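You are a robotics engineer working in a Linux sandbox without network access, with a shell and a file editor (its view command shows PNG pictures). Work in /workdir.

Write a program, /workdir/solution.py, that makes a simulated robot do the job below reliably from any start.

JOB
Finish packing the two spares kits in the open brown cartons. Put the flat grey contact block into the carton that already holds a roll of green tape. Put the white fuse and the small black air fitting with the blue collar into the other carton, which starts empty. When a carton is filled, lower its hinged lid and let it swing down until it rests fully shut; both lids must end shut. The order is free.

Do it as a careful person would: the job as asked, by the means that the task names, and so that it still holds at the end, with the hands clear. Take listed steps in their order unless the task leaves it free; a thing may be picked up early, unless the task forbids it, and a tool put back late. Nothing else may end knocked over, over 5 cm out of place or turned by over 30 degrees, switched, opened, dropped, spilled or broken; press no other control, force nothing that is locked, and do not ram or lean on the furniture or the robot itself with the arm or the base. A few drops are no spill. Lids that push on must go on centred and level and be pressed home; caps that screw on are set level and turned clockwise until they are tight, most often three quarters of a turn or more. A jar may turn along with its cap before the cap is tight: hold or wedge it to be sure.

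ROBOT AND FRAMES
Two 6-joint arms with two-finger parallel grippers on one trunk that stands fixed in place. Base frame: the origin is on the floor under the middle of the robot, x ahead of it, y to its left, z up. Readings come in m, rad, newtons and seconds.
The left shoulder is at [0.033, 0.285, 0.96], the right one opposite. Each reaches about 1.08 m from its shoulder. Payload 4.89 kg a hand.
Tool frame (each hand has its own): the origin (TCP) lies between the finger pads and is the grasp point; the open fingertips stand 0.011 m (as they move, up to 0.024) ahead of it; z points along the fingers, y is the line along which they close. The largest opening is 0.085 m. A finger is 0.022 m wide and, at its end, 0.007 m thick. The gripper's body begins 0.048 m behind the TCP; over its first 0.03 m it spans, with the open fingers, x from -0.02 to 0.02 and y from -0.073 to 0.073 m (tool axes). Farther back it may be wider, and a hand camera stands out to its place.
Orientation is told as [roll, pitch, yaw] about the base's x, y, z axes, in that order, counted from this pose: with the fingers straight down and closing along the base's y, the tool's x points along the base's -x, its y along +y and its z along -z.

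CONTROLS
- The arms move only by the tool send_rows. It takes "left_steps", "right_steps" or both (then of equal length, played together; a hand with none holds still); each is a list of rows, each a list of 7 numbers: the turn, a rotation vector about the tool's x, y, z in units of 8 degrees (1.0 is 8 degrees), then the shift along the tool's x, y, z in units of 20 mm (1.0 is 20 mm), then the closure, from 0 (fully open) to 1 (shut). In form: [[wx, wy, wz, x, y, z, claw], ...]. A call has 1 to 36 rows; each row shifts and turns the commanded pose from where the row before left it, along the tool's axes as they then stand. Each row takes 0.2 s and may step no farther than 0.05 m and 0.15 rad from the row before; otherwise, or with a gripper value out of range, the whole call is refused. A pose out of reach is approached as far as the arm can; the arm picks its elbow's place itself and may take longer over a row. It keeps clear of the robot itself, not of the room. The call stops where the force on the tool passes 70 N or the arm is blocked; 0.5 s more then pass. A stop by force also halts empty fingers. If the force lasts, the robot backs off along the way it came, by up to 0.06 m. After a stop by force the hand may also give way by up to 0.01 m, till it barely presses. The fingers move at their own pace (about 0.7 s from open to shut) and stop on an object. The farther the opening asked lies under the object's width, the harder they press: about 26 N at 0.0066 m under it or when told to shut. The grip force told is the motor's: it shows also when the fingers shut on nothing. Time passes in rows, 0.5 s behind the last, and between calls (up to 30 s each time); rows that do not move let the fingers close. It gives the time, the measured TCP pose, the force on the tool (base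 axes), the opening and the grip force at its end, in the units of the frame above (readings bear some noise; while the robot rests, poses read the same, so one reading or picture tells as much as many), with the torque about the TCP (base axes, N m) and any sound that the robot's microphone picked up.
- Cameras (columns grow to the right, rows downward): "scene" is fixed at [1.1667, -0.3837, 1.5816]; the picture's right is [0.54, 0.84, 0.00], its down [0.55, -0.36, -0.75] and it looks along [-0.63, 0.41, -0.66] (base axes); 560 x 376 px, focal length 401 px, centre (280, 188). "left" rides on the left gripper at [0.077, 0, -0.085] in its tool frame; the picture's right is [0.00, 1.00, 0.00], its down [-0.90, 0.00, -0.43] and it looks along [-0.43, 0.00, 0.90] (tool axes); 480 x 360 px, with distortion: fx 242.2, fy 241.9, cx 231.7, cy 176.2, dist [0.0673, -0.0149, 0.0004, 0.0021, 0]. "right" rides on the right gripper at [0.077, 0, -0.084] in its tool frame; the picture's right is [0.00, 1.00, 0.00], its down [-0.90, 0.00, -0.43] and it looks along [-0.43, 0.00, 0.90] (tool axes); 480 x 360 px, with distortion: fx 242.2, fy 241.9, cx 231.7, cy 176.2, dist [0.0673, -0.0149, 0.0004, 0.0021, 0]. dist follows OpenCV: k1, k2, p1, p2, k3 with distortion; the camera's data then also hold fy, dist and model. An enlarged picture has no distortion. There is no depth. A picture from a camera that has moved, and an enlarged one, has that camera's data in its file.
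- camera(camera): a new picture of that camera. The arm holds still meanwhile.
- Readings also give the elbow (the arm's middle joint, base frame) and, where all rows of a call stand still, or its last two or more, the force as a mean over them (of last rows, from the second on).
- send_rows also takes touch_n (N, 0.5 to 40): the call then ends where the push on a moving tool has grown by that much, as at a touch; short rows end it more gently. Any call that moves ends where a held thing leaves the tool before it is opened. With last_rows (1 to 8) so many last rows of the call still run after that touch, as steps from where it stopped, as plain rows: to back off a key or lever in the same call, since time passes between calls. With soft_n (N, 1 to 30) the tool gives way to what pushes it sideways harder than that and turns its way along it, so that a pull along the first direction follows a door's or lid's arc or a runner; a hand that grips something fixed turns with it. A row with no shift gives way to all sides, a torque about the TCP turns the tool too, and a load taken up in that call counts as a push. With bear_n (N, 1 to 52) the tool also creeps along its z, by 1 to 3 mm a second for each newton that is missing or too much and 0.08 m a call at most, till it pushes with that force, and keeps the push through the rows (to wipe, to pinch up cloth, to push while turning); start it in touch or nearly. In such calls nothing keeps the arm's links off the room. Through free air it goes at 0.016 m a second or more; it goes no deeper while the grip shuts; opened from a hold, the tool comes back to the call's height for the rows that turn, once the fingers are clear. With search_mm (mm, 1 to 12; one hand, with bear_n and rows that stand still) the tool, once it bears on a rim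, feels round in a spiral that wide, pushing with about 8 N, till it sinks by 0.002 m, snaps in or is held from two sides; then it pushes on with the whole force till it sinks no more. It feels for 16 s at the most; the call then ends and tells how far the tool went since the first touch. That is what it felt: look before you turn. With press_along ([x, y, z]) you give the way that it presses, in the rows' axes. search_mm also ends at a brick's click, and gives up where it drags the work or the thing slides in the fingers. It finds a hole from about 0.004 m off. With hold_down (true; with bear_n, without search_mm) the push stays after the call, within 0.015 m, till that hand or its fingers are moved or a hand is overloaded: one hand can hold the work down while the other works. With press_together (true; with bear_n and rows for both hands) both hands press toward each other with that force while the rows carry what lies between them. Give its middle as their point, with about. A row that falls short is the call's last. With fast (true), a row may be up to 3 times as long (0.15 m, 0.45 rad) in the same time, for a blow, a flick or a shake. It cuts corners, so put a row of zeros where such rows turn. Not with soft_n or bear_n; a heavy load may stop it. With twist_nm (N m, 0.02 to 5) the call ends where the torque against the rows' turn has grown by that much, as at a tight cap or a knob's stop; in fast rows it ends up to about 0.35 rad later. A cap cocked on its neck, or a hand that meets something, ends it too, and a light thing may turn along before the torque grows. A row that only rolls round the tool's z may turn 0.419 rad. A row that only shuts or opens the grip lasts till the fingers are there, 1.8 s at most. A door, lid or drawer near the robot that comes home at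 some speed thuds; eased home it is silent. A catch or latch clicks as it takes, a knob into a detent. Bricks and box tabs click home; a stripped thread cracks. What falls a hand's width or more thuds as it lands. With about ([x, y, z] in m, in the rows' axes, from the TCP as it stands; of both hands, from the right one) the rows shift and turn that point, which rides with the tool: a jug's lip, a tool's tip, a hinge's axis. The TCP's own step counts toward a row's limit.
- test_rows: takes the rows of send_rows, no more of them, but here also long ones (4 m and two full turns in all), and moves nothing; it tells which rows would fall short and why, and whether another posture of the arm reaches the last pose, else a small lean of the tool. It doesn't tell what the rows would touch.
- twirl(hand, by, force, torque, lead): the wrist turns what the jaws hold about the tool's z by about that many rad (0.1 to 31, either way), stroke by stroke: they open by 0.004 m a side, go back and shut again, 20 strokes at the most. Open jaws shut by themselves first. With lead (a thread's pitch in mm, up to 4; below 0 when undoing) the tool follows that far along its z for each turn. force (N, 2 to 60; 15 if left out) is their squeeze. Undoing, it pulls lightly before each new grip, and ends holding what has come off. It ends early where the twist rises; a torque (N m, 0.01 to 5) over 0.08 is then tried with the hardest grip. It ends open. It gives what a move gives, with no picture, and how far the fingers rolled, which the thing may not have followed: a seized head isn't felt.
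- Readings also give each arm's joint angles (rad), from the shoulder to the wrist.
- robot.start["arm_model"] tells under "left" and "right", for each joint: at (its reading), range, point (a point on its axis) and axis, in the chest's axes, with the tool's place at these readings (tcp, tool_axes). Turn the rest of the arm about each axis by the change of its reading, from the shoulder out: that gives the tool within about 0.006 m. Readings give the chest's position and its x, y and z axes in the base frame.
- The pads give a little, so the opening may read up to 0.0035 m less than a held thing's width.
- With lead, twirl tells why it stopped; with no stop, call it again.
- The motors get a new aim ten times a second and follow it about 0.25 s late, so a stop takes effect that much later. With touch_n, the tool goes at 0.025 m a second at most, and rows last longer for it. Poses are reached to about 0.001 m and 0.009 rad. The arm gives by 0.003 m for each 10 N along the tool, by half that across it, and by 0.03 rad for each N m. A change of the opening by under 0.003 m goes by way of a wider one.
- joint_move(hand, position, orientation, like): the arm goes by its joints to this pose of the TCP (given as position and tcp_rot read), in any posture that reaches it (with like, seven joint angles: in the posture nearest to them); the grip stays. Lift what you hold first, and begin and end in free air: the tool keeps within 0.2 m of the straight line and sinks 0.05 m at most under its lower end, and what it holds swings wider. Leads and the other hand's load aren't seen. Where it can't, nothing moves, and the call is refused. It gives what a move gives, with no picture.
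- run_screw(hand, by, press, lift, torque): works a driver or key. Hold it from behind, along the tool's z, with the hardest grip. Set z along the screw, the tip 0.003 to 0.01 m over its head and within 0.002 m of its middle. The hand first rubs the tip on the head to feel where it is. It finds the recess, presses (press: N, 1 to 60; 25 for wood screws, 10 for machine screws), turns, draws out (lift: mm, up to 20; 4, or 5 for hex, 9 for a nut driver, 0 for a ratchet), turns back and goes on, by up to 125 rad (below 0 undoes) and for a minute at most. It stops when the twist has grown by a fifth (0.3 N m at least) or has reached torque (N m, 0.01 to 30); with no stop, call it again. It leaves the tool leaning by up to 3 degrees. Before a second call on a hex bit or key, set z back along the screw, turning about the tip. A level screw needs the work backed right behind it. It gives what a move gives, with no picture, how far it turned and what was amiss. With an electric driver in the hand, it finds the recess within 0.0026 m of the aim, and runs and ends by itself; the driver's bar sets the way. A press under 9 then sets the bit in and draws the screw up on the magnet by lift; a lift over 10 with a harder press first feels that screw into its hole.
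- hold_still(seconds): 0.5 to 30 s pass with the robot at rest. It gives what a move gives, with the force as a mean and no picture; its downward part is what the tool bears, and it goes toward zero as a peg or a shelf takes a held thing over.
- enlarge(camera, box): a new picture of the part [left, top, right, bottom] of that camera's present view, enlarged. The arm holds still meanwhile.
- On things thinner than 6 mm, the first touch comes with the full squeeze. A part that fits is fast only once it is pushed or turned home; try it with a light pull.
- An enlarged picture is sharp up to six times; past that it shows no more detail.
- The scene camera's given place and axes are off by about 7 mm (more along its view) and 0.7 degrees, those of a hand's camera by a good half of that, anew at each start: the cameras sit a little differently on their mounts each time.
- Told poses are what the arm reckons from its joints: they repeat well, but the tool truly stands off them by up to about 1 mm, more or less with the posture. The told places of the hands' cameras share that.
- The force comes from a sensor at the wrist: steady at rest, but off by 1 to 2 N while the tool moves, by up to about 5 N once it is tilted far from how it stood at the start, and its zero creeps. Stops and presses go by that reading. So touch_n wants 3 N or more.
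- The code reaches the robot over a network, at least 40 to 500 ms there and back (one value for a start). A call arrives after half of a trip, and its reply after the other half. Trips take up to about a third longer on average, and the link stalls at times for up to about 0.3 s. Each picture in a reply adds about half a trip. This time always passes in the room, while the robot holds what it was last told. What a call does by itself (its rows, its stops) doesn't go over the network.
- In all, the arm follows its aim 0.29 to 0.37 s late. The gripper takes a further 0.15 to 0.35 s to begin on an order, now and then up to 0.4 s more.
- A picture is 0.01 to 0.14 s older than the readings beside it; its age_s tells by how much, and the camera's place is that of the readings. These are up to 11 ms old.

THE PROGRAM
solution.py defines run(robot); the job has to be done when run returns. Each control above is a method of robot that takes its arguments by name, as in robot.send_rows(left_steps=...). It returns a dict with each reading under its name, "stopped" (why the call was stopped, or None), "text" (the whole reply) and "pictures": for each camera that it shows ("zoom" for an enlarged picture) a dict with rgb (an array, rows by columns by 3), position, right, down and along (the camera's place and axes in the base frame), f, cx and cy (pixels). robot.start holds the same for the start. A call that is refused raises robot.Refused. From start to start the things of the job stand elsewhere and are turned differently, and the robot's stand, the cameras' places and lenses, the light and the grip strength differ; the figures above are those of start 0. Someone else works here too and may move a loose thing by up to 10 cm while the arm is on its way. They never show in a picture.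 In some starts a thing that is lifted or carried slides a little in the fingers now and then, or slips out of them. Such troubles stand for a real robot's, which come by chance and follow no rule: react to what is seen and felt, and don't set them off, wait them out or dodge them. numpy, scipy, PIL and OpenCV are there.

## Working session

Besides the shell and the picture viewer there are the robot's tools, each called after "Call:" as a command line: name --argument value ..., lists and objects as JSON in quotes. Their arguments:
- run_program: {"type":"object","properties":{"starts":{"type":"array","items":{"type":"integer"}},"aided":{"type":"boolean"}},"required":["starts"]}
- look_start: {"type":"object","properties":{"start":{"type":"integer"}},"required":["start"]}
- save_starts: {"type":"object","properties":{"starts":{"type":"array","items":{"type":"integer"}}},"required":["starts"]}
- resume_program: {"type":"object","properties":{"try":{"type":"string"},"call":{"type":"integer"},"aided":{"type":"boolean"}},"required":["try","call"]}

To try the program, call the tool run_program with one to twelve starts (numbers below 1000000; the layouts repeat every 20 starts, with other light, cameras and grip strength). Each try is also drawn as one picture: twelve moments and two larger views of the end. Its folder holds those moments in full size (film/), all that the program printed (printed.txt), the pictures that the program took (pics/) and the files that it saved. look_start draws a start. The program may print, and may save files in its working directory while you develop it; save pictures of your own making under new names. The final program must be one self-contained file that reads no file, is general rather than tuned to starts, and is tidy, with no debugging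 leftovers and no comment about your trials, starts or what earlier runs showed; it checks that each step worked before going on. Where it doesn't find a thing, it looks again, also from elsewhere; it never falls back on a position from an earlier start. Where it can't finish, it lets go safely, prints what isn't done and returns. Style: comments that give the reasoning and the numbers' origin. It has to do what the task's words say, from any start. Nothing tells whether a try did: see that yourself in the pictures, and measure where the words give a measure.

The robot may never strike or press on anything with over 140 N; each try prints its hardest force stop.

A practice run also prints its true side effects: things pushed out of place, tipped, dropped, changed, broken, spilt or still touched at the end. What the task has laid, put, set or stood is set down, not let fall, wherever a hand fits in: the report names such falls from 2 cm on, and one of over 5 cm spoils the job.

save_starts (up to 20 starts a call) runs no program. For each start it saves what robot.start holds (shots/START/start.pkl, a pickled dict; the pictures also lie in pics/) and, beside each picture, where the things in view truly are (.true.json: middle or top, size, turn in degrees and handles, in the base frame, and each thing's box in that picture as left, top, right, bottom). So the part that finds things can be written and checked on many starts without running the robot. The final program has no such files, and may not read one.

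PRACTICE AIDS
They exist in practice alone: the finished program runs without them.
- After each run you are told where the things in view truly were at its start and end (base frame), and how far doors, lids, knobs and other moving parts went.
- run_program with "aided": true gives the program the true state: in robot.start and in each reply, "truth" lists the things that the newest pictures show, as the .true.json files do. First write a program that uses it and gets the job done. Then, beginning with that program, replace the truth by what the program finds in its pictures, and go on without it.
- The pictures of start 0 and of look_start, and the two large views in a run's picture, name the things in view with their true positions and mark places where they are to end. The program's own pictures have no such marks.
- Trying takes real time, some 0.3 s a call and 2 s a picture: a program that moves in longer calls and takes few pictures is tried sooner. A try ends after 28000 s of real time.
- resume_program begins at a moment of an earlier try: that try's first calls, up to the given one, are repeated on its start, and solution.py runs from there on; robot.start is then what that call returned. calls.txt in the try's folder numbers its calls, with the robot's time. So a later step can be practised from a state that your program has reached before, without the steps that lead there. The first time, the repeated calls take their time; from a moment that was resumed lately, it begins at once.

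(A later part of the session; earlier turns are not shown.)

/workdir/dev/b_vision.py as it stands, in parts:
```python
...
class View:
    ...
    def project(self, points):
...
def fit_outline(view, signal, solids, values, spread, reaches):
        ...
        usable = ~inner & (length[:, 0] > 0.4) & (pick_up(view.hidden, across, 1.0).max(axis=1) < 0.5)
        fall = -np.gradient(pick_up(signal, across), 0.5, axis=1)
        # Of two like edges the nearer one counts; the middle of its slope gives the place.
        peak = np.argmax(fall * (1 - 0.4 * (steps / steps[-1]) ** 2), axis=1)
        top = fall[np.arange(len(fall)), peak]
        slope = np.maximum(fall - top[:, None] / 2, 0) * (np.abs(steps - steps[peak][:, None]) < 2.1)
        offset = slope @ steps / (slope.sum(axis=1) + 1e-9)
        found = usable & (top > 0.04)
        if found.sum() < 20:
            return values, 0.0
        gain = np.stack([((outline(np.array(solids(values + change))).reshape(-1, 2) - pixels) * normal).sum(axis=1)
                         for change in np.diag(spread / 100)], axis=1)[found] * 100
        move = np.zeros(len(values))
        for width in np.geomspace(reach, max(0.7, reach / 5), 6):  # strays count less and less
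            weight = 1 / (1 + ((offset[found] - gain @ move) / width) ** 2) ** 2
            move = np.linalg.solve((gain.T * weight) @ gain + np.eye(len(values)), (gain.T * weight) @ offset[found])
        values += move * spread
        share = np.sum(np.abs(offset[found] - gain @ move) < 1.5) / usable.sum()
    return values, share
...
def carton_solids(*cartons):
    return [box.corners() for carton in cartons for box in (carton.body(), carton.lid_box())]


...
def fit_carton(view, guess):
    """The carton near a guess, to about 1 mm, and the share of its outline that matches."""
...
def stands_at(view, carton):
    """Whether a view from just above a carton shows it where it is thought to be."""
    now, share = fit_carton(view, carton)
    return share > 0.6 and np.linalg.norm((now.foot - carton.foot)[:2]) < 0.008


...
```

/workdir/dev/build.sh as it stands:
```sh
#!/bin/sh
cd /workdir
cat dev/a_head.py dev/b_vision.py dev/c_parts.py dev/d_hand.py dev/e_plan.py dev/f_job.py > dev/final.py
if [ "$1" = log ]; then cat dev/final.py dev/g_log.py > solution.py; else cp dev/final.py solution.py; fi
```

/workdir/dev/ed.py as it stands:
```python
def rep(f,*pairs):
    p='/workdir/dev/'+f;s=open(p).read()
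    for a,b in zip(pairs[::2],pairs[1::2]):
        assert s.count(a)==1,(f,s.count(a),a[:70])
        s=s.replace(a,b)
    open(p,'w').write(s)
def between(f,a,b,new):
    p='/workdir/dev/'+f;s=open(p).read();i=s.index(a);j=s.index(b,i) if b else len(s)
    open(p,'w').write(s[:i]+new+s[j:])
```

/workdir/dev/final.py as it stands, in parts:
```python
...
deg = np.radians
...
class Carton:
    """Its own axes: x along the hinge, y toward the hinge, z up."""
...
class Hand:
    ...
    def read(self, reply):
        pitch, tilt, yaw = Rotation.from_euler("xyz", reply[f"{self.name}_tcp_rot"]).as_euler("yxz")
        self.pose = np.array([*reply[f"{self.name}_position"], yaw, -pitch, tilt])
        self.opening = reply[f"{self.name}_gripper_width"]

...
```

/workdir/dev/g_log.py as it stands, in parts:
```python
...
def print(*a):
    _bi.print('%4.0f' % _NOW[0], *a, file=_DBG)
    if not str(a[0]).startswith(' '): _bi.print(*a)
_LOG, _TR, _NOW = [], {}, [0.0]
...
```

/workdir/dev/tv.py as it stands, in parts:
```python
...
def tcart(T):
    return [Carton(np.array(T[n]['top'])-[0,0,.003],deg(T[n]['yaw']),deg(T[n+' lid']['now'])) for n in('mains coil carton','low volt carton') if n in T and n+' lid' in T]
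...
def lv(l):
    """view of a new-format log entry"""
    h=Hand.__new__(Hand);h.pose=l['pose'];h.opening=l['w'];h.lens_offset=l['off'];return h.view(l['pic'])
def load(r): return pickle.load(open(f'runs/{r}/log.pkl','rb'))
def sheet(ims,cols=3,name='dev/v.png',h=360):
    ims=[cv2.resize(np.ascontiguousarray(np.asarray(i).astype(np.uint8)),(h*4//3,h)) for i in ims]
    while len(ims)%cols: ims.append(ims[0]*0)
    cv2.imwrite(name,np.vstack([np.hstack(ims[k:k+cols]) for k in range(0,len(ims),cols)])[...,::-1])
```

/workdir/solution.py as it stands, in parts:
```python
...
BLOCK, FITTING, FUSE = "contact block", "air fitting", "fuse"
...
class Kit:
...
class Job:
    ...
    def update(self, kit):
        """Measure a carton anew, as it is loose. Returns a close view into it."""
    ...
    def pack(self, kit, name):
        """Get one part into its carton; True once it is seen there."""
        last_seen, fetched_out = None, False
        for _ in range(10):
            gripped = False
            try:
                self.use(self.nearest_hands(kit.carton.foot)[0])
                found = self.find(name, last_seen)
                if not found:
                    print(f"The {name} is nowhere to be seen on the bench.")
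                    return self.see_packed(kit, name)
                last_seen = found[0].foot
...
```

View /workdir/runs/014_start108/film.png

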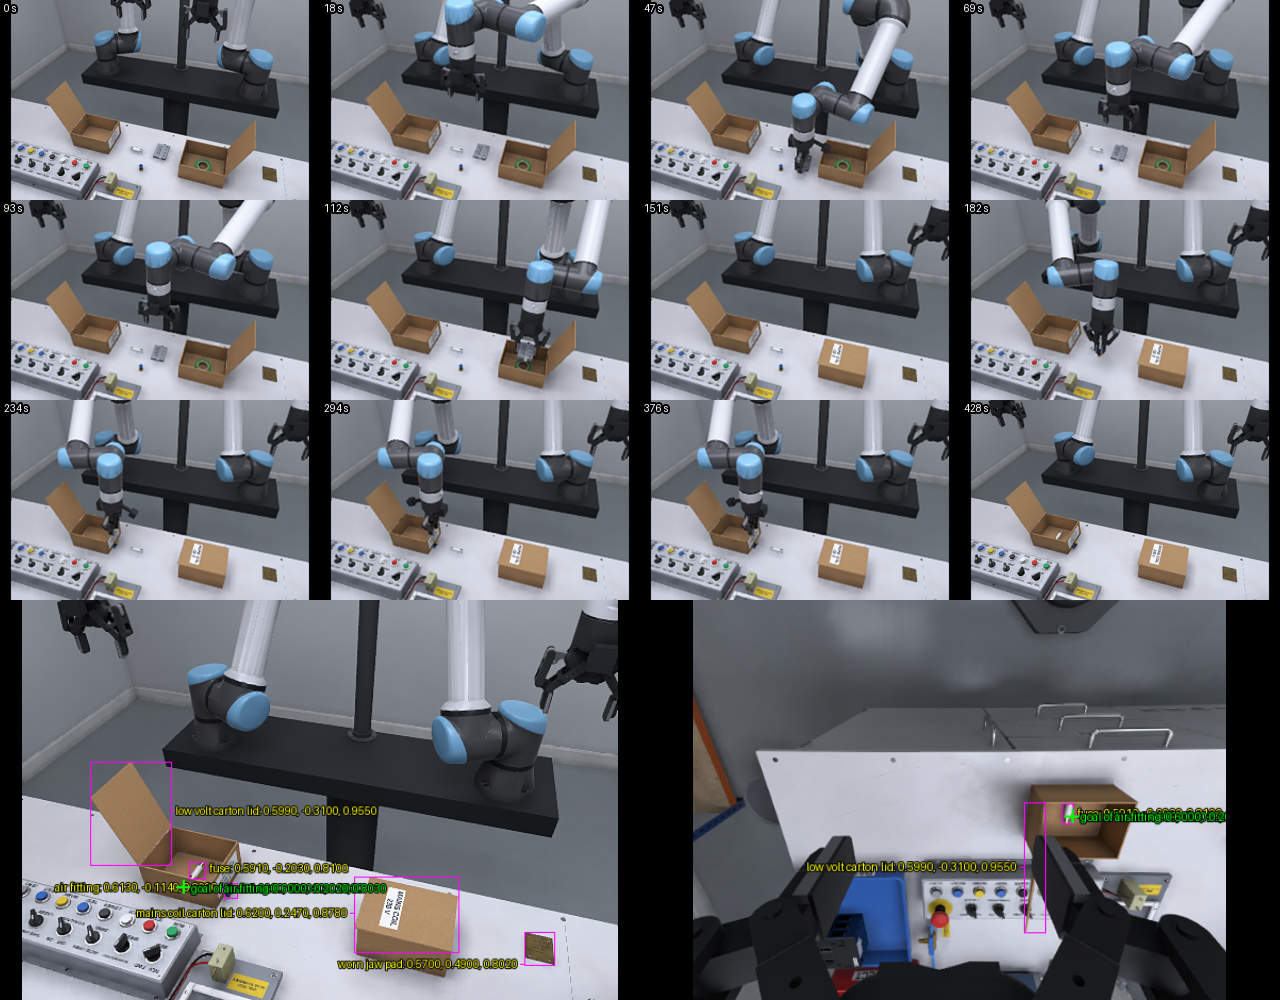

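```bash
cd /workdir && ls runs/014_start108 runs/014_start108/pics | head -120; cut -c1-170 runs/014_start108/calls.txt | sed -n 50,150p; cat dev/g_log.py; cat dev/tv.py
```

```text
runs/014_start108:
calls.txt
film
film.png
pics
printed.txt
solution.py

runs/014_start108/pics:
000_left.json
000_left.png
000_right.json
000_right.png
000_scene.json
000_scene.png
003_left.json
003_left.png
004_zoom.json
004_zoom.png
008_right.json
008_right.png
009_zoom.json
009_zoom.png
014_zoom.json
014_zoom.png
016_zoom.json
016_zoom.png
020_left.json
020_left.png
024_zoom.json
024_zoom.png
026_zoom.json
026_zoom.png
030_left.json
030_left.png
036_left.json
036_left.png
047_zoom.json
047_zoom.png
051_left.json
051_left.png
057_left.json
057_left.png
063_left.json
063_left.png
064_zoom.json
064_zoom.png
067_zoom.json
067_zoom.png
071_left.json
071_left.png
077_left.json
077_left.png
081_left.json
081_left.png
088_left.json
088_left.png
089_zoom.json
089_zoom.png
092_left.json
092_left.png
101_left.json
101_left.png
105_zoom.json
105_zoom.png
107_zoom.json
107_zoom.png
111_right.json
111_right.png
117_right.json
117_right.png
120_right.json
120_right.png
129_right.json
129_right.png
130_zoom.json
130_zoom.png
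132_zoom.json
132_zoom.png
135_right.json
135_right.png
141_right.json
141_right.png
147_right.json
147_right.png
148_zoom.json
148_zoom.png
150_zoom.json
150_zoom.png
152_zoom.json
152_zoom.png
154_zoom.json
154_zoom.png
158_right.json
158_right.png
163_zoom.json
163_zoom.png
171_zoom.json
171_zoom.png
175_right.json
175_right.png
180_zoom.json
180_zoom.png
188_zoom.json
188_zoom.png
192_right.json
192_right.png
197_zoom.json
197_zoom.png
205_zoom.json
205_zoom.png
209_right.json
209_right.png
214_zoom.json
214_zoom.png
222_zoom.json
222_zoom.png
224_zoom.json
224_zoom.png
228_right.json
50 89.9 s camera
51 90.3 s enlarge
52 92.5 s send_rows
53 92.6 s enlarge
54 95.4 s send_rows
55 98.7 s send_rows
56 98.8 s camera
57 99.9 s send_rows
58 102.4 s send_rows
59 104.4 s send_rows
60 105.3 s send_rows
61 105.5 s camera
62 107.7 s send_rows
63 112.4 s send_rows
64 112.5 s camera
65 116.9 s send_rows
66 118.8 s send_rows
67 120.1 s send_rows
68 121.8 s send_rows
69 123.5 s send_rows
70 123.6 s camera
71 124.1 s enlarge
72 125.7 s send_rows
73 125.8 s camera
74 129.4 s send_rows
75 130.7 s send_rows
76 142.4 s send_rows
77 143.3 s send_rows
78 145.4 s send_rows
79 146.9 s send_rows
80 148.6 s send_rows
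81 148.7 s camera
82 151.3 s send_rows
83 155.0 s send_rows
84 155.1 s enlarge
85 156.8 s send_rows
86 156.9 s enlarge
87 160.8 s send_rows
88 163.9 s send_rows
89 164.0 s camera
90 165.0 s send_rows
91 167.5 s send_rows
92 169.2 s send_rows
93 170.1 s send_rows
94 170.2 s camera
95 171.8 s send_rows
96 177.5 s send_rows
97 177.6 s camera
98 178.6 s send_rows
99 181.9 s send_rows
100 187.5 s send_rows
101 189.4 s send_rows
102 191.1 s send_rows
103 193.4 s send_rows
104 193.5 s camera
105 194.3 s enlarge
106 196.7 s send_rows
107 196.8 s enlarge
108 200.3 s send_rows
109 203.4 s send_rows
110 203.5 s camera
111 204.5 s send_rows
112 206.8 s send_rows
113 208.7 s send_rows
114 209.6 s send_rows
115 209.7 s camera
116 211.7 s send_rows
117 216.2 s send_rows
118 217.2 s send_rows
119 219.1 s send_rows
120 219.2 s camera
121 219.9 s enlarge
122 222.5 s send_rows
123 222.6 s enlarge
124 224.2 s send_rows
125 224.3 s enlarge
126 226.1 s send_rows
127 226.2 s enlarge
128 234.4 s send_rows
129 237.5 s send_rows
130 237.6 s camera
131 238.6 s send_rows
132 240.8 s send_rows
133 242.2 s send_rows
134 245.8 s send_rows
135 245.9 s enlarge
136 253.5 s send_rows
137 256.6 s send_rows
138 257.5 s send_rows
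139 259.5 s send_rows
140 261.0 s send_rows
141 264.5 s send_rows
142 264.6 s enlarge
143 273.0 s send_rows
144 276.1 s send_rows
145 276.2 s camera
146 277.2 s send_rows
147 279.3 s send_rows
148 280.8 s send_rows
149 285.5 s send_rows
150 285.6 s enlarge


# ---- development logging only
import pickle as _pk, time as _tm
import builtins as _bi
_DBG = open('dbg.txt', 'w', buffering=1)
def print(*a):
    _bi.print('%4.0f' % _NOW[0], *a, file=_DBG)
    if not str(a[0]).startswith(' '): _bi.print(*a)
_LOG, _TR, _NOW = [], {}, [0.0]
np.set_printoptions(suppress=True, precision=1, linewidth=200)
_CALLS = open('moves.txt', 'w', buffering=1)
class _Spy:
    def __init__(s, r): s._r = r; s.n = 0; s.start = r.start; s.Refused = r.Refused; s._take(r.start)
    def _take(s, rep):
        for t in rep.get('truth') or []: _TR[t['name']] = t
        _NOW[0] = rep.get('time', _NOW[0])
        return rep
    def __getattr__(s, n):
        f = getattr(s._r, n)
        def g(**k):
            rep = s._take(f(**k)); s.n += 1
            if n == 'send_rows': _CALLS.write('%d %s %s\n' % (s.n, {a: (len(b) if a.endswith('steps') else b) for a, b in k.items()}, {a.split('_', 1)[-1]: b for a, b in rep.items() if a.startswith([q for q in k if q.endswith('steps')][0][:4]) and a.endswith(('position', 'force', 'width', 'rot'))}))
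            if rep.get('stopped') and 'as was asked' not in rep['stopped']: print('   STOP', rep['stopped'])
            for l in rep['text'].split('\n'):
                if 'lean' in l or 'thud' in l or 'sound' in l or 'heard' in l: print('   TEXT', l[:150])
            return rep
        return g
_view = Hand.view
def _v(self, picture):
    v = _view(self, picture)
    _LOG.append(dict(pic=picture, truth=dict(_TR), pose=self.pose, w=self.opening, arm=self.name, off=self.lens_offset, t=_NOW[0]))
    return v
Hand.view = _v
def _true(n):
    t = _TR.get(n)
    return t and (np.array([*t['centre'][:2], t['foot_top_z'][0]]), t['yaw'] + (90 if n == BLOCK else 0), t['tilt'])
_fp = find_part
def find_part(view, name, foot, reach):
    p = _fp(view, name, foot, reach); t = _true(name)
    print('  #%d find' % (len(_LOG) - 1), name[:5], reach, p and (p.foot * 1e3, round(np.degrees(p.yaw)), p.upright), 'err', p and t and ((p.foot - t[0]) * 1e3, round(np.degrees(wrap(p.yaw - deg(t[1]), np.pi))), t[2]), 'sc', np.round(_SC[-1] * 100))
    _LOG[-1].update(tag='find', name=name, foot=foot, reach=reach); _SC.append(0)
    return p
_SC = [0]; _ms = match_shape
def match_shape(*a, **k):
    r = _ms(*a, **k); _SC.append(r[0]); return r
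_sf = shift_from
def shift_from(view, part):
    s = _sf(view, part); t = _true(part.name)
    print('  #%d shift' % (len(_LOG) - 1), None if s is None else s[:2] * 1e3, 'true', t and (t[0] - part.foot)[:2] * 1e3, 'sc', np.round(_SC[-1] * 100))
    _LOG[-1].update(tag='shift', part=copy.deepcopy(vars(part))); _SC.append(0)
    return s
_pm = plan_move
def plan_move(hand, *a):
    t0 = _tm.process_time(); p = _pm(hand, *a)
    print('  plan', hand.name, p and (round(p.width*1e3), round(p.opening*1e3), np.degrees(p.pick[3:5]), np.degrees(p.place[3:5]), p.place[:3] * 1e3), '%.1fs' % (_tm.process_time() - t0))
    return p
_fd = Hand.feel_down
def _f(self, *a, **k):
    e = _fd(self, *a, **k); print('  touch %.1f w %.1f' % (e * 1e3, self.opening * 1e3)); return e
Hand.feel_down = _f
_fc = fit_carton
def fit_carton(view, guess):
    c, s = _fc(view, guess); print('  #%d carton' % (len(_LOG) - 1), c.foot * 1e3, np.degrees([c.yaw, c.lid]), round(s, 2)); return c, s
_run = run
def run(robot):
    try: _run(_Spy(robot))
    finally:
        print('time', _NOW[0]); _pk.dump(_LOG, open('log.pkl', 'wb'))
import pickle,json,time,sys,glob
exec(open('dev/final.py').read())
np.set_printoptions(suppress=True,linewidth=200,precision=2)
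DOWN=np.diag([-1.,1.,-1.])
def truth(i):
    T={}
    for c in ['scene','left','right']:
        for t in json.load(open(f'shots/{i}/pics/000_{c}.true.json'))['things']: T.setdefault(t['name'],t)
    return T
def tcart(T):
    return [Carton(np.array(T[n]['top'])-[0,0,.003],deg(T[n]['yaw']),deg(T[n+' lid']['now'])) for n in('mains coil carton','low volt carton') if n in T and n+' lid' in T]
def cerr(c,T):
    t=min(tcart(T),key=lambda t:np.linalg.norm(t.foot-c.foot))
    return np.round([*(c.foot-t.foot)*1e3,np.degrees(wrap(c.yaw-t.yaw)),np.degrees(c.lid-t.lid)],1)
def hide(v,p,R,w):
    o=finger_outline(w);S=[]
    for sy in(-1,1):
        for pts in(np.vstack([o[:4],[[.015,w/2,o[3,2]]]]),np.vstack([o[3:],[[.02,w/2,o[3,2]+.003],[.02,0.0,-.07]]])):
            S.append(p+np.vstack([pts*[1,sy,1],pts*[-1,sy,1]])@R.T)
    v.hidden=v.cover(S,3)
def tpart(T,n):
    t=T[n];return Part(n,np.array([*t['centre'][:2],t['foot_top_z'][0]]),deg(t['yaw']+(90 if n=='contact block' else 0)))
def logs(r):
    L=pickle.load(open(f'runs/{r}/log.pkl','rb'));off={}
    for l in L:
        v=View(l['pic'])
        if l['arm'] not in off: off[l['arm']]=camera_offset(v,l['p'],l['R'],l['w'])[0]
        v.origin=v.origin+l['R']@off[l['arm']];hide(v,l['p'],l['R'],l['w']);l['v']=v
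    return L
def perr(p,t): return None if p is None else np.round([*(p.foot-t.foot)[:2]*1e3,np.degrees(wrap(p.yaw-t.yaw,np.pi))],1)
def lv(l):
    """view of a new-format log entry"""
    h=Hand.__new__(Hand);h.pose=l['pose'];h.opening=l['w'];h.lens_offset=l['off'];return h.view(l['pic'])
def load(r): return pickle.load(open(f'runs/{r}/log.pkl','rb'))
def sheet(ims,cols=3,name='dev/v.png',h=360):
    ims=[cv2.resize(np.ascontiguousarray(np.asarray(i).astype(np.uint8)),(h*4//3,h)) for i in ims]
    while len(ims)%cols: ims.append(ims[0]*0)
    cv2.imwrite(name,np.vstack([np.hstack(ims[k:k+cols]) for k in range(0,len(ims),cols)])[...,::-1])
```

```bash
cd /workdir && python3 - <<'E'
import cv2,numpy as np
r='runs/014_start108/pics/'
fs=['117_right','120_right','129_right','148_zoom','154_zoom','158_right','163_zoom','175_right','192_right']
ims=[]
for f in fs:
    im=cv2.resize(cv2.imread(r+f+'.png'),(480,360)); cv2.putText(im,f,(5,15),0,.5,(0,0,255),1); ims.append(im)
cv2.imwrite('dev/v.png',np.vstack([np.hstack(ims[k:k+3]) for k in (0,3,6)]))
E
ls runs/014_start104/pics | grep png | tr '\n' ' '
```

```text
000_left.png 000_right.png 000_scene.png 003_left.png 005_zoom.png 009_right.png 010_zoom.png 014_zoom.png 016_zoom.png 020_left.png 026_left.png 030_left.png 038_left.png 039_zoom.png 041_left.png 052_left.png 056_zoom.png 058_zoom.png 062_right.png 068_right.png 074_right.png 075_zoom.png 078_zoom.png 082_right.png 087_right.png 092_right.png 102_right.png 103_zoom.png 105_zoom.png 109_right.png 114_right.png 118_right.png 125_right.png 126_zoom.png 128_zoom.png 131_zoom.png 134_right.png 140_right.png 144_right.png 151_right.png 152_zoom.png 154_right.png 163_right.png 
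```

View /workdir/dev/v.png

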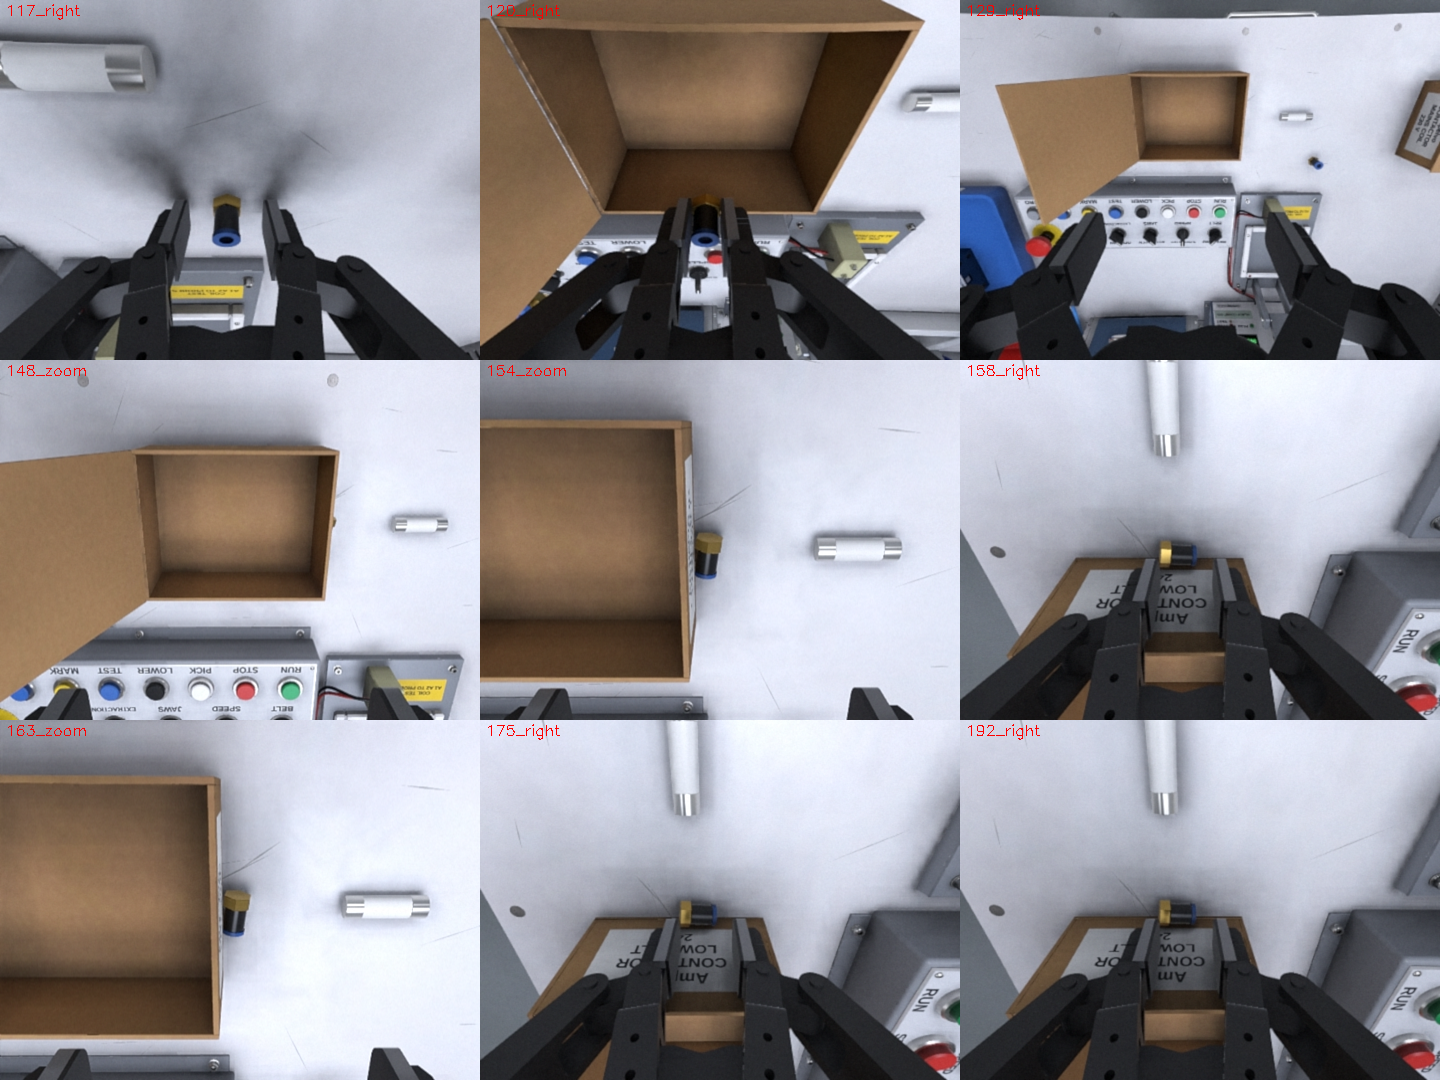

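```bash
cd /workdir && dev/build.sh log && cat dev/show.sh && cat dev/h_drop.py
```

```text
#!/bin/sh
sed -e 's/array//g; s/np.float64//g; s/[][(),]//g; s/  */ /g' /workdir/runs/$1/dbg.txt | grep -E "${2:-.}" | cut -c1-140

# ---- development only: let each part fall once near the carton's wall
_carry = Job.carry; _DONE = set()
def _c(self, plan, kit):
    n = plan.part.name
    if not plan.final or n in _DONE: return _carry(self, plan, kit)
    _DONE.add(n)
    rng = np.random.default_rng(int(abs(self.robot.start['pictures']['scene']['rgb'].astype(int).sum())) + len(_DONE))
    a, b = plan.carry_way(); way = in_steps([a, b], 0.002)
    at = np.array([plan.part.foot[:2] + (w - plan.pick)[:2] for w in way])
    d = np.abs(at[:, 1] - kit.carton.foot[1]) - 0.080
    want = rng.uniform(*{BLOCK: (-0.008, 0.026), FUSE: (-0.003, 0.03), FITTING: (-0.003, 0.02)}[n])
    plan.hand.move([a, way[np.abs(d - want).argmin()]], step=0.025)
    plan.hand.open_to(plan.hand.opening + 0.008)
    print('  DROP', n, round(want * 1e3))
    raise Setback('test drop')
Job.carry = _c
_hv = Hand.view
def _hv2(self, picture):
    v = _hv(self, picture)
    s = {n: (t['centre'], t['yaw'], t['tilt']) for n, t in _TR.items() if n in _DONE}
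    for n in s:
        if _LAST.get(n) != s[n] and s[n][0][2] < 0.85: print('  TRUE', n[:5], s[n])
    _LAST.update(s); return v
_LAST = {}
Hand.view = _hv2
```

Call:
run_program --starts '[108,104]' --aided true

```text
start 108: the program ran to its end; ended at 227 s after 116 calls; force stops 0; side effects: none; picture: runs/015_start108/film.png
truly, at the start (base frame, m): contact block middle [0.59, 0.08, 0.808], turned -90.0 degrees; mains coil carton top [0.62, 0.25, 0.803], turned 0.0 degrees; mains coil carton lid middle [0.62, 0.359, 0.955], turned to 110.1 degrees (shut 0.0, open 150.0); fuse middle [0.61, -0.02, 0.807], turned -90.0 degrees; low volt carton top [0.6, -0.2, 0.803], turned -180.0 degrees; air fitting middle [0.69, 0.03, 0.811], turned -90.0 degrees; low volt carton lid middle [0.6, -0.309, 0.955], turned to 110.1 degrees (shut 0.0, open 150.0)
truly, at the end (base frame, m): mains coil carton lid middle [0.62, 0.247, 0.878], turned to -0.0 degrees (shut 0.0, open 150.0); fuse middle [0.585, -0.201, 0.81], turned 0.0 degrees; low volt carton top [0.6, -0.2, 0.803], turned -180.0 degrees; air fitting middle [0.631, -0.149, 0.811], turned -7.0 degrees; low volt carton lid middle [0.6, -0.197, 0.878], turned to -0.0 degrees (shut 0.0, open 150.0); worn jaw pad middle [0.57, 0.49, 0.802], turned -90.0 degrees
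truly, parts that move: mains coil carton lid turns from 0 (shut) to 150 (open) degrees: 110.1 at the start, -0 to 110.1 on the way, -0 at the end; low volt carton lid turns from 0 (shut) to 150 (open) degrees: 110.1 at the start, -0 to 110.1 on the way, -0 at the end; motor connector turns from 0 (shut) to 70 (open) degrees: 0 at the start, 0 to 0 on the way, 0 at the end; stop button slides from 0 (shut) to 4 (open) mm: -0 at the start, -0 to -0 on the way, -0 at the end; run button slides from 0 (shut) to 4 (open) mm: -0 at the start, -0 to -0 on the way, -0 at the end; pick button slides from 0 (shut) to 4 (open) mm: -0 at the start, -0 to -0 on the way, -0 at the end; lower button slides from 0 (shut) to 4 (open) mm: -0 at the start, -0 to -0 on the way, -0 at the end; test button slides from 0 (shut) to 4 (open) mm: -0 at the start, -0 to -0 on the way, -0 at the end
The air fitting: the carton without tape no longer stands where it did.
The air fitting: it slipped out of the fingers.
Both kits are packed and shut.
time 226.5

start 104: the program ran to its end; ended at 234 s after 120 calls; force stops 0; side effects: none; picture: runs/015_start104/film.png
truly, at the start (base frame, m): contact block middle [0.69, -0.02, 0.808], turned -90.0 degrees; mains coil carton top [0.72, 0.15, 0.803], turned 0.0 degrees; mains coil carton lid middle [0.72, 0.258, 0.955], turned to 110.1 degrees (shut 0.0, open 150.0); fuse middle [0.71, -0.12, 0.807], turned -90.0 degrees; low volt carton top [0.7, -0.3, 0.803], turned 180.0 degrees; air fitting middle [0.79, -0.07, 0.811], turned -90.0 degrees; low volt carton lid middle [0.7, -0.409, 0.955], turned to 110.1 degrees (shut 0.0, open 150.0); carton middle [0.7, -0.3, 0.838], turned 180.0 degrees; stop button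 middle [0.87, -0.292, 0.858], slid to -0.0 (shut 0.0, open 0.004); pick button middle [0.87, -0.339, 0.858], slid to -0.0 (shut 0.0, open 0.004)
truly, at the end (base frame, m): mains coil carton lid middle [0.72, 0.147, 0.878], turned to -0.0 degrees (shut 0.0, open 150.0); fuse middle [0.681, -0.298, 0.81], turned -180.0 degrees; low volt carton top [0.7, -0.3, 0.803], turned 180.0 degrees; air fitting middle [0.73, -0.299, 0.814], turned -107.0 degrees; low volt carton lid middle [0.7, -0.297, 0.878], turned to -0.0 degrees (shut 0.0, open 150.0)
truly, parts that move: mains coil carton lid turns from 0 (shut) to 150 (open) degrees: 110.1 at the start, -0 to 110.1 on the way, -0 at the end; low volt carton lid turns from 0 (shut) to 150 (open) degrees: 110.1 at the start, -0 to 110.1 on the way, -0 at the end; stop button slides from 0 (shut) to 4 (open) mm: -0 at the start, -0 to -0 on the way, -0 at the end; pick button slides from 0 (shut) to 4 (open) mm: -0 at the start, -0 to -0 on the way, -0 at the end; run button slides from 0 (shut) to 4 (open) mm: -0 at the start, -0 to -0 on the way, -0 at the end; lower button slides from 0 (shut) to 4 (open) mm: -0 at the start, -0 to -0 on the way, -0 at the end; test button slides from 0 (shut) to 4 (open) mm: -0 at the start, -0 to -0 on the way, -0 at the end; belt speed dial turns from -60 (shut) to 60 (open) degrees: 0 at the start, 0 to 0 on the way, 0 at the end
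The air fitting: the carton without tape no longer stands where it did.
Both kits are packed and shut.
time 234.4
```

```bash
cd /workdir && dev/show.sh 015_start108 'carton|fitting'; echo; dev/show.sh 015_start104 'carton|fitting'; ls runs | tr '\n' ' '
```

```text
 5 #0 carton 621. 252.2 800. -0.2 109.1 1.0
 10 #2 carton 599.5 -201.2 799.7 180.4 109.5 1.0
 43 #8 carton 620.1 250.9 799.5 -0.2 103.2 0.9
 54 #9 carton 620.4 251.6 800.3 359.8 109.4 0.99
 56 #11 carton 620.6 252. 797.6 359.7 109. 1.0
 79 #12 carton 620.5 251.9 799.8 359.8 -1.5 1.0
 108 #17 carton 599.5 -201.2 800.3 180.4 109.5 0.0
 108 The air fitting: the carton without tape no longer stands where it did.
 125 #18 carton 598.9 -201.9 800.1 180.1 109.6 1.0
 151 The air fitting: it slipped out of the fingers.
 154 #23 carton 598.5 -200.9 800.4 180.3 109.5 0.99
 183 #29 carton 600.4 -200. 800.5 179.9 101.8 0.97
 196 #30 carton 598.3 -200.7 799.9 180.3 109.7 1.0
 199 #32 carton 599.5 -199.5 798.2 180.2 109.4 0.97
 223 #33 carton 599.1 -200.8 799.5 180.1 -1.5 0.94

 5 #0 carton 719.9 153.1 798. 359.7 109.3 0.97
 12 #2 carton 700.1 -299.7 800.2 179.8 110. 1.0
 44 #8 carton 719.9 151.1 798.3 359.7 112.3 0.97
 54 #9 carton 718.8 153. 800. -0.3 108.9 0.96
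 56 #11 carton 719.3 152.4 796.1 -0. 109. 1.0
 79 #12 carton 719.3 153. 798.8 -0.2 -1.7 0.94
 109 #17 carton 700.1 -299.7 800.1 179.8 110. 0.0
 109 The air fitting: the carton without tape no longer stands where it did.
 126 #18 carton 699.7 -300.3 800.9 179.8 109.6 1.0
 150 #23 carton 701.3 -299.8 800. 179.8 110.1 0.92
 162 #24 carton 699.8 -299.6 800.6 179.8 109.8 1.0
 192 #30 carton 700.2 -300.2 800.5 179.8 103.8 1.0
 204 #31 carton 699.8 -299.7 801. 179.8 109.8 1.0
 207 #33 carton 700.4 -300.4 801.8 179.9 109.3 1.0
 231 #34 carton 700.5 -299.2 800.6 179.8 -1.5 0.98
002_start0 003_start0 004_start0 005_start2 006_start4 006_start7 007_start20 008_start20 009_start22 009_start24 009_start27 009_start37 010_start41 010_start43 010_start45 010_start46 010_start48 010_start49 010_start50 010_start51 011_start52 011_start53 011_start54 011_start55 011_start56 011_start58 011_start59 011_start60 012_start54 012_start62 012_start64 012_start67 012_start77 013_start54 013_start62 013_start67 013_start77 014_start100 014_start101 014_start102 014_start103 014_start104 014_start105 014_start106 014_start107 014_start108 014_start109 015_start104 015_start108 
```

```bash
cd /workdir && cat > dev/t8.py <<'E'
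exec(open('dev/tv.py').read())
import re
ims=[];rows=[]
for r in sorted(glob.glob('runs/*/log.pkl')):
    r=r.split('/')[1]
    if int(r[:3])<9: continue
    try: L=load(r)
    except Exception as e: continue
    dbg=open(f'runs/{r}/dbg.txt').read() if glob.glob(f'runs/{r}/dbg.txt') else ''
    for m in re.finditer(r'#(\d+) carton',dbg):
        l=L[int(m[1])]
        if l['w']>0.075 and l['pose'][2]>1.05: continue
        T=l['truth']; cs=tcart(T)
        if not cs: continue
        c=min(cs,key=lambda c:np.linalg.norm(c.foot-l['pose'][:3]))
        c.lid=deg(110)
        rows.append((r,int(m[1]),l,c))
pickle.dump([(r,k,l,vars(c)) for r,k,l,c in rows],open('/tmp/stands.pkl','wb'))
print(len(rows))
E
python3 dev/t8.py; cat > dev/t9.py <<'E'
exec(open('dev/tv.py').read())
rows=pickle.load(open('/tmp/stands.pkl','rb'))
rng=np.random.default_rng(0)
res=[];bad=[];miss=0;n=0
for r,k,l,c in rows:
    c=Carton(**c);v=lv(l)
    g=replace(c,foot=c.foot+rng.normal(0,0.0012,3),lid=c.lid+deg(rng.normal(0,.5)))
    now,share=fit_carton(v,g); e=np.linalg.norm((now.foot-g.foot)[:2])
    res.append((share,e*1e3,l['w']))
    if not stands_at(v,g) or share<0.75 or e>0.006:
        print(r,k,round(share,2),round(e*1e3,1),stands_at(v,g),l['w'],np.degrees(l['pose'][3:]))
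        im=np.array(l['pic']['rgb']).copy(); im[v.hidden]//=2
        for s in carton_solids(g): cv2.polylines(im,[cv2.convexHull(v.project(s).round().astype(np.int32))],True,(255,0,0))
        bad.append(im)
    for d in (0.015,0.03,0.06):
        a=rng.uniform(0,7); n+=1
        if stands_at(v,replace(g,foot=g.foot+d*np.array([np.cos(a),np.sin(a),0]))): miss+=1; print('  missed',r,k,d,round(np.degrees(a)))
res=np.array(res);print(np.percentile(res[:,0],[0,2,5,20,50]),np.percentile(res[:,1],[50,90,98,100]),'missed',miss,n)
if bad: sheet(bad[:9])
E
python3 dev/t9.py
```

```text
155
010_start41 11 0.99 6.8 True 0.0599 [  0.08  -0.24 -19.88]
010_start49 17 0.0 0.0 False 0.0179 [-0.29 15.01  0.  ]
011_start55 27 1.0 6.6 True 0.0605 [-0.14  0.24 20.4 ]
011_start58 33 1.0 6.8 True 0.0601 [-0.72  0.25 20.8 ]
012_start62 74 0.67 7.4 True 0.0512 [-74.83  -0.23   0.11]
012_start62 80 0.66 9.4 False 0.0508 [-74.83   0.4   -0.11]
012_start62 86 0.69 7.7 True 0.0508 [-74.66  -0.11  -0.06]
012_start62 92 0.69 7.9 True 0.0512 [-75.12   0.4   -0.17]
015_start104 17 0.0 0.0 False 0.0182 [-0.02 19.6   0.27]
015_start104 23 0.0 0.0 False 0.0168 [-0.12 19.88 -0.16]
015_start108 17 0.0 0.0 False 0.0181 [ 0.55 20.23 -0.38]
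[0.   0.05 0.8  0.9  0.98] [1.99 4.68 7.31 9.45] missed 0 465
```

View /workdir/dev/v.png

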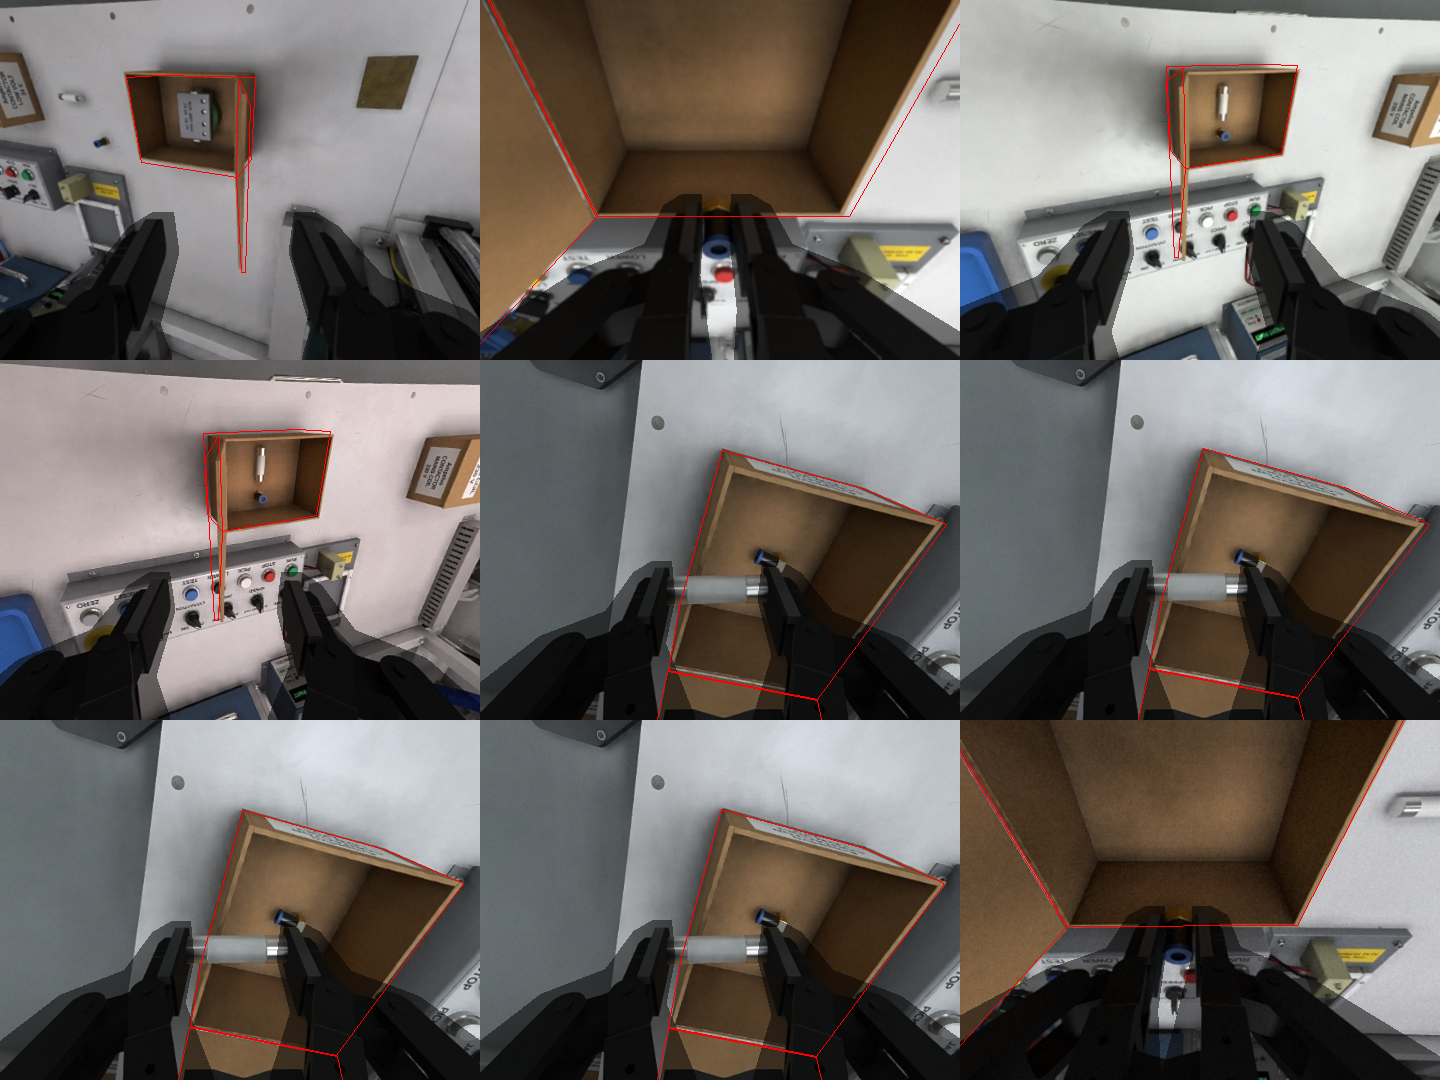

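```bash
cd /workdir && python3 - <<'E'
import sys; sys.path.insert(0,'dev')
from ed import rep
rep('b_vision.py',
'''        if found.sum() < 20:
            return values, 0.0
''',
'''        if found.sum() < 10:  # from close by, only a shorter search may fit into the picture
            share = 0.0
            continue
''',
'''    return share > 0.6 and np.linalg.norm((now.foot - carton.foot)[:2]) < 0.008
''',
'''    # With only two or three of its edges in view, the fit may be 1 cm off.
    return share > 0.6 and np.linalg.norm((now.foot - carton.foot)[:2]) < 0.011
''')
E
dev/build.sh log; python3 dev/t9.py
cat > dev/i_resume.py <<'E'

# ---- development only: go on with the second kit from a resumed moment
def _run(robot):
    st = dict(robot.start); st['pictures'] = {}
    for c in ('left', 'right', 'scene'):
        st['pictures'][c] = robot.camera(camera=c)['pictures'][c]
    robot.start = st
    job = Job(robot); job.hand = job.hands[1]
    a, b = _TR['mains coil carton lid'], _TR['low volt carton']
    job.kits = [Kit(Carton(np.array([a['centre'][0], a['centre'][1] + 0.003, 0.8]), 0.0, 0.0), np.zeros(3)),
                Kit(Carton(np.array([*b['top'][:2], 0.8]), np.pi, deg(110)), None)]
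    job.update(job.kits[1])
    print(job.pack(job.kits[1], FITTING))
E
cat dev/i_resume.py >> solution.py; sed -i 's/for _ in range(10):/for _ in range(3):/' solution.py
```

```text
010_start41 11 0.99 6.8 True 0.0599 [  0.08  -0.24 -19.88]
  missed 010_start41 27 0.015 373
  missed 010_start43 37 0.015 32
011_start55 27 1.0 6.6 True 0.0605 [-0.14  0.24 20.4 ]
011_start58 33 1.0 6.8 True 0.0601 [-0.72  0.25 20.8 ]
012_start62 74 0.67 7.4 True 0.0512 [-74.83  -0.23   0.11]
  missed 012_start62 74 0.015 227
012_start62 80 0.66 9.4 True 0.0508 [-74.83   0.4   -0.11]
012_start62 86 0.69 7.7 True 0.0508 [-74.66  -0.11  -0.06]
012_start62 92 0.69 7.9 True 0.0512 [-75.12   0.4   -0.17]
  missed 013_start77 17 0.015 110
[0.66 0.7  0.87 0.91 0.98] [2.04 4.72 7.31 9.45] missed 4 465
```

Call:
resume_program --try "014_start108" --call 127 --aided true

```text
start 108: the program ran to its end; ended at 293 s after 31 calls; force stops 0; side effects: none; picture: runs/016_start108/film.png
truly, at the start (base frame, m): contact block middle [0.59, 0.08, 0.808], turned -90.0 degrees; mains coil carton top [0.62, 0.25, 0.803], turned 0.0 degrees; mains coil carton lid middle [0.62, 0.359, 0.955], turned to 110.1 degrees (shut 0.0, open 150.0); fuse middle [0.61, -0.02, 0.807], turned -90.0 degrees; low volt carton top [0.6, -0.2, 0.803], turned -180.0 degrees; air fitting middle [0.69, 0.03, 0.811], turned -90.0 degrees; low volt carton lid middle [0.6, -0.309, 0.955], turned to 110.1 degrees (shut 0.0, open 150.0)
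truly, at the end (base frame, m): mains coil carton lid middle [0.62, 0.247, 0.878], turned to -0.0 degrees (shut 0.0, open 150.0); fuse middle [0.61, -0.02, 0.807], turned -90.0 degrees; low volt carton top [0.6, -0.202, 0.803], turned 180.0 degrees; air fitting middle [0.613, -0.113, 0.808], turned -98.0 degrees; low volt carton lid middle [0.599, -0.31, 0.955], turned to 110.1 degrees (shut 0.0, open 150.0); carton middle [0.6, -0.202, 0.838], turned 180.0 degrees; run button middle [0.77, -0.145, 0.858], slid to -0.0 (shut 0.0, open 0.004); stop button middle [0.77, -0.192, 0.858], slid to -0.0 (shut 0.0, open 0.004); pick button middle [0.77, -0.239, 0.858], slid to -0.0 (shut 0.0, open 0.004); belt direction switch middle [0.82, -0.152, 0.861], turned to 45.0 degrees (shut -45.0, open 45.0); belt speed dial middle [0.82, -0.213, 0.861], turned to 0.0 degrees (shut -60.0, open 60.0); lower button middle [0.77, -0.286, 0.858], slid to -0.0 (shut 0.0, open 0.004); tools drawer middle [0.644, -0.055, 0.667], slid to 0.0 (shut 0.0, open 0.36); jaw switch middle [0.82, -0.274, 0.861], turned to -45.0 degrees (shut -45.0, open 45.0); test button middle [0.77, -0.333, 0.858], slid to -0.0 (shut 0.0, open 0.004); extraction switch middle [0.82, -0.335, 0.861], turned to -45.0 degrees (shut -45.0, open 45.0)
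truly, parts that move: mains coil carton lid turns from 0 (shut) to 150 (open) degrees: 110.1 at the start, -0 to 110.1 on the way, -0 at the end; low volt carton lid turns from 0 (shut) to 150 (open) degrees: 110.1 at the start, 110 to 110.1 on the way, 110.1 at the end; motor connector turns from 0 (shut) to 70 (open) degrees: 0 at the start, 0 to 0 on the way, 0 at the end; stop button slides from 0 (shut) to 4 (open) mm: -0 at the start, -0 to -0 on the way, -0 at the end; run button slides from 0 (shut) to 4 (open) mm: -0 at the start, -0 to -0 on the way, -0 at the end; pick button slides from 0 (shut) to 4 (open) mm: -0 at the start, -0 to -0 on the way, -0 at the end; lower button slides from 0 (shut) to 4 (open) mm: -0 at the start, -0 to -0 on the way, -0 at the end; test button slides from 0 (shut) to 4 (open) mm: -0 at the start, -0 to -0 on the way, -0 at the end
The air fitting: a finger came down on something.
The air fitting: a finger came down on something.
The air fitting: a finger came down on something.
False
time 293.2
```

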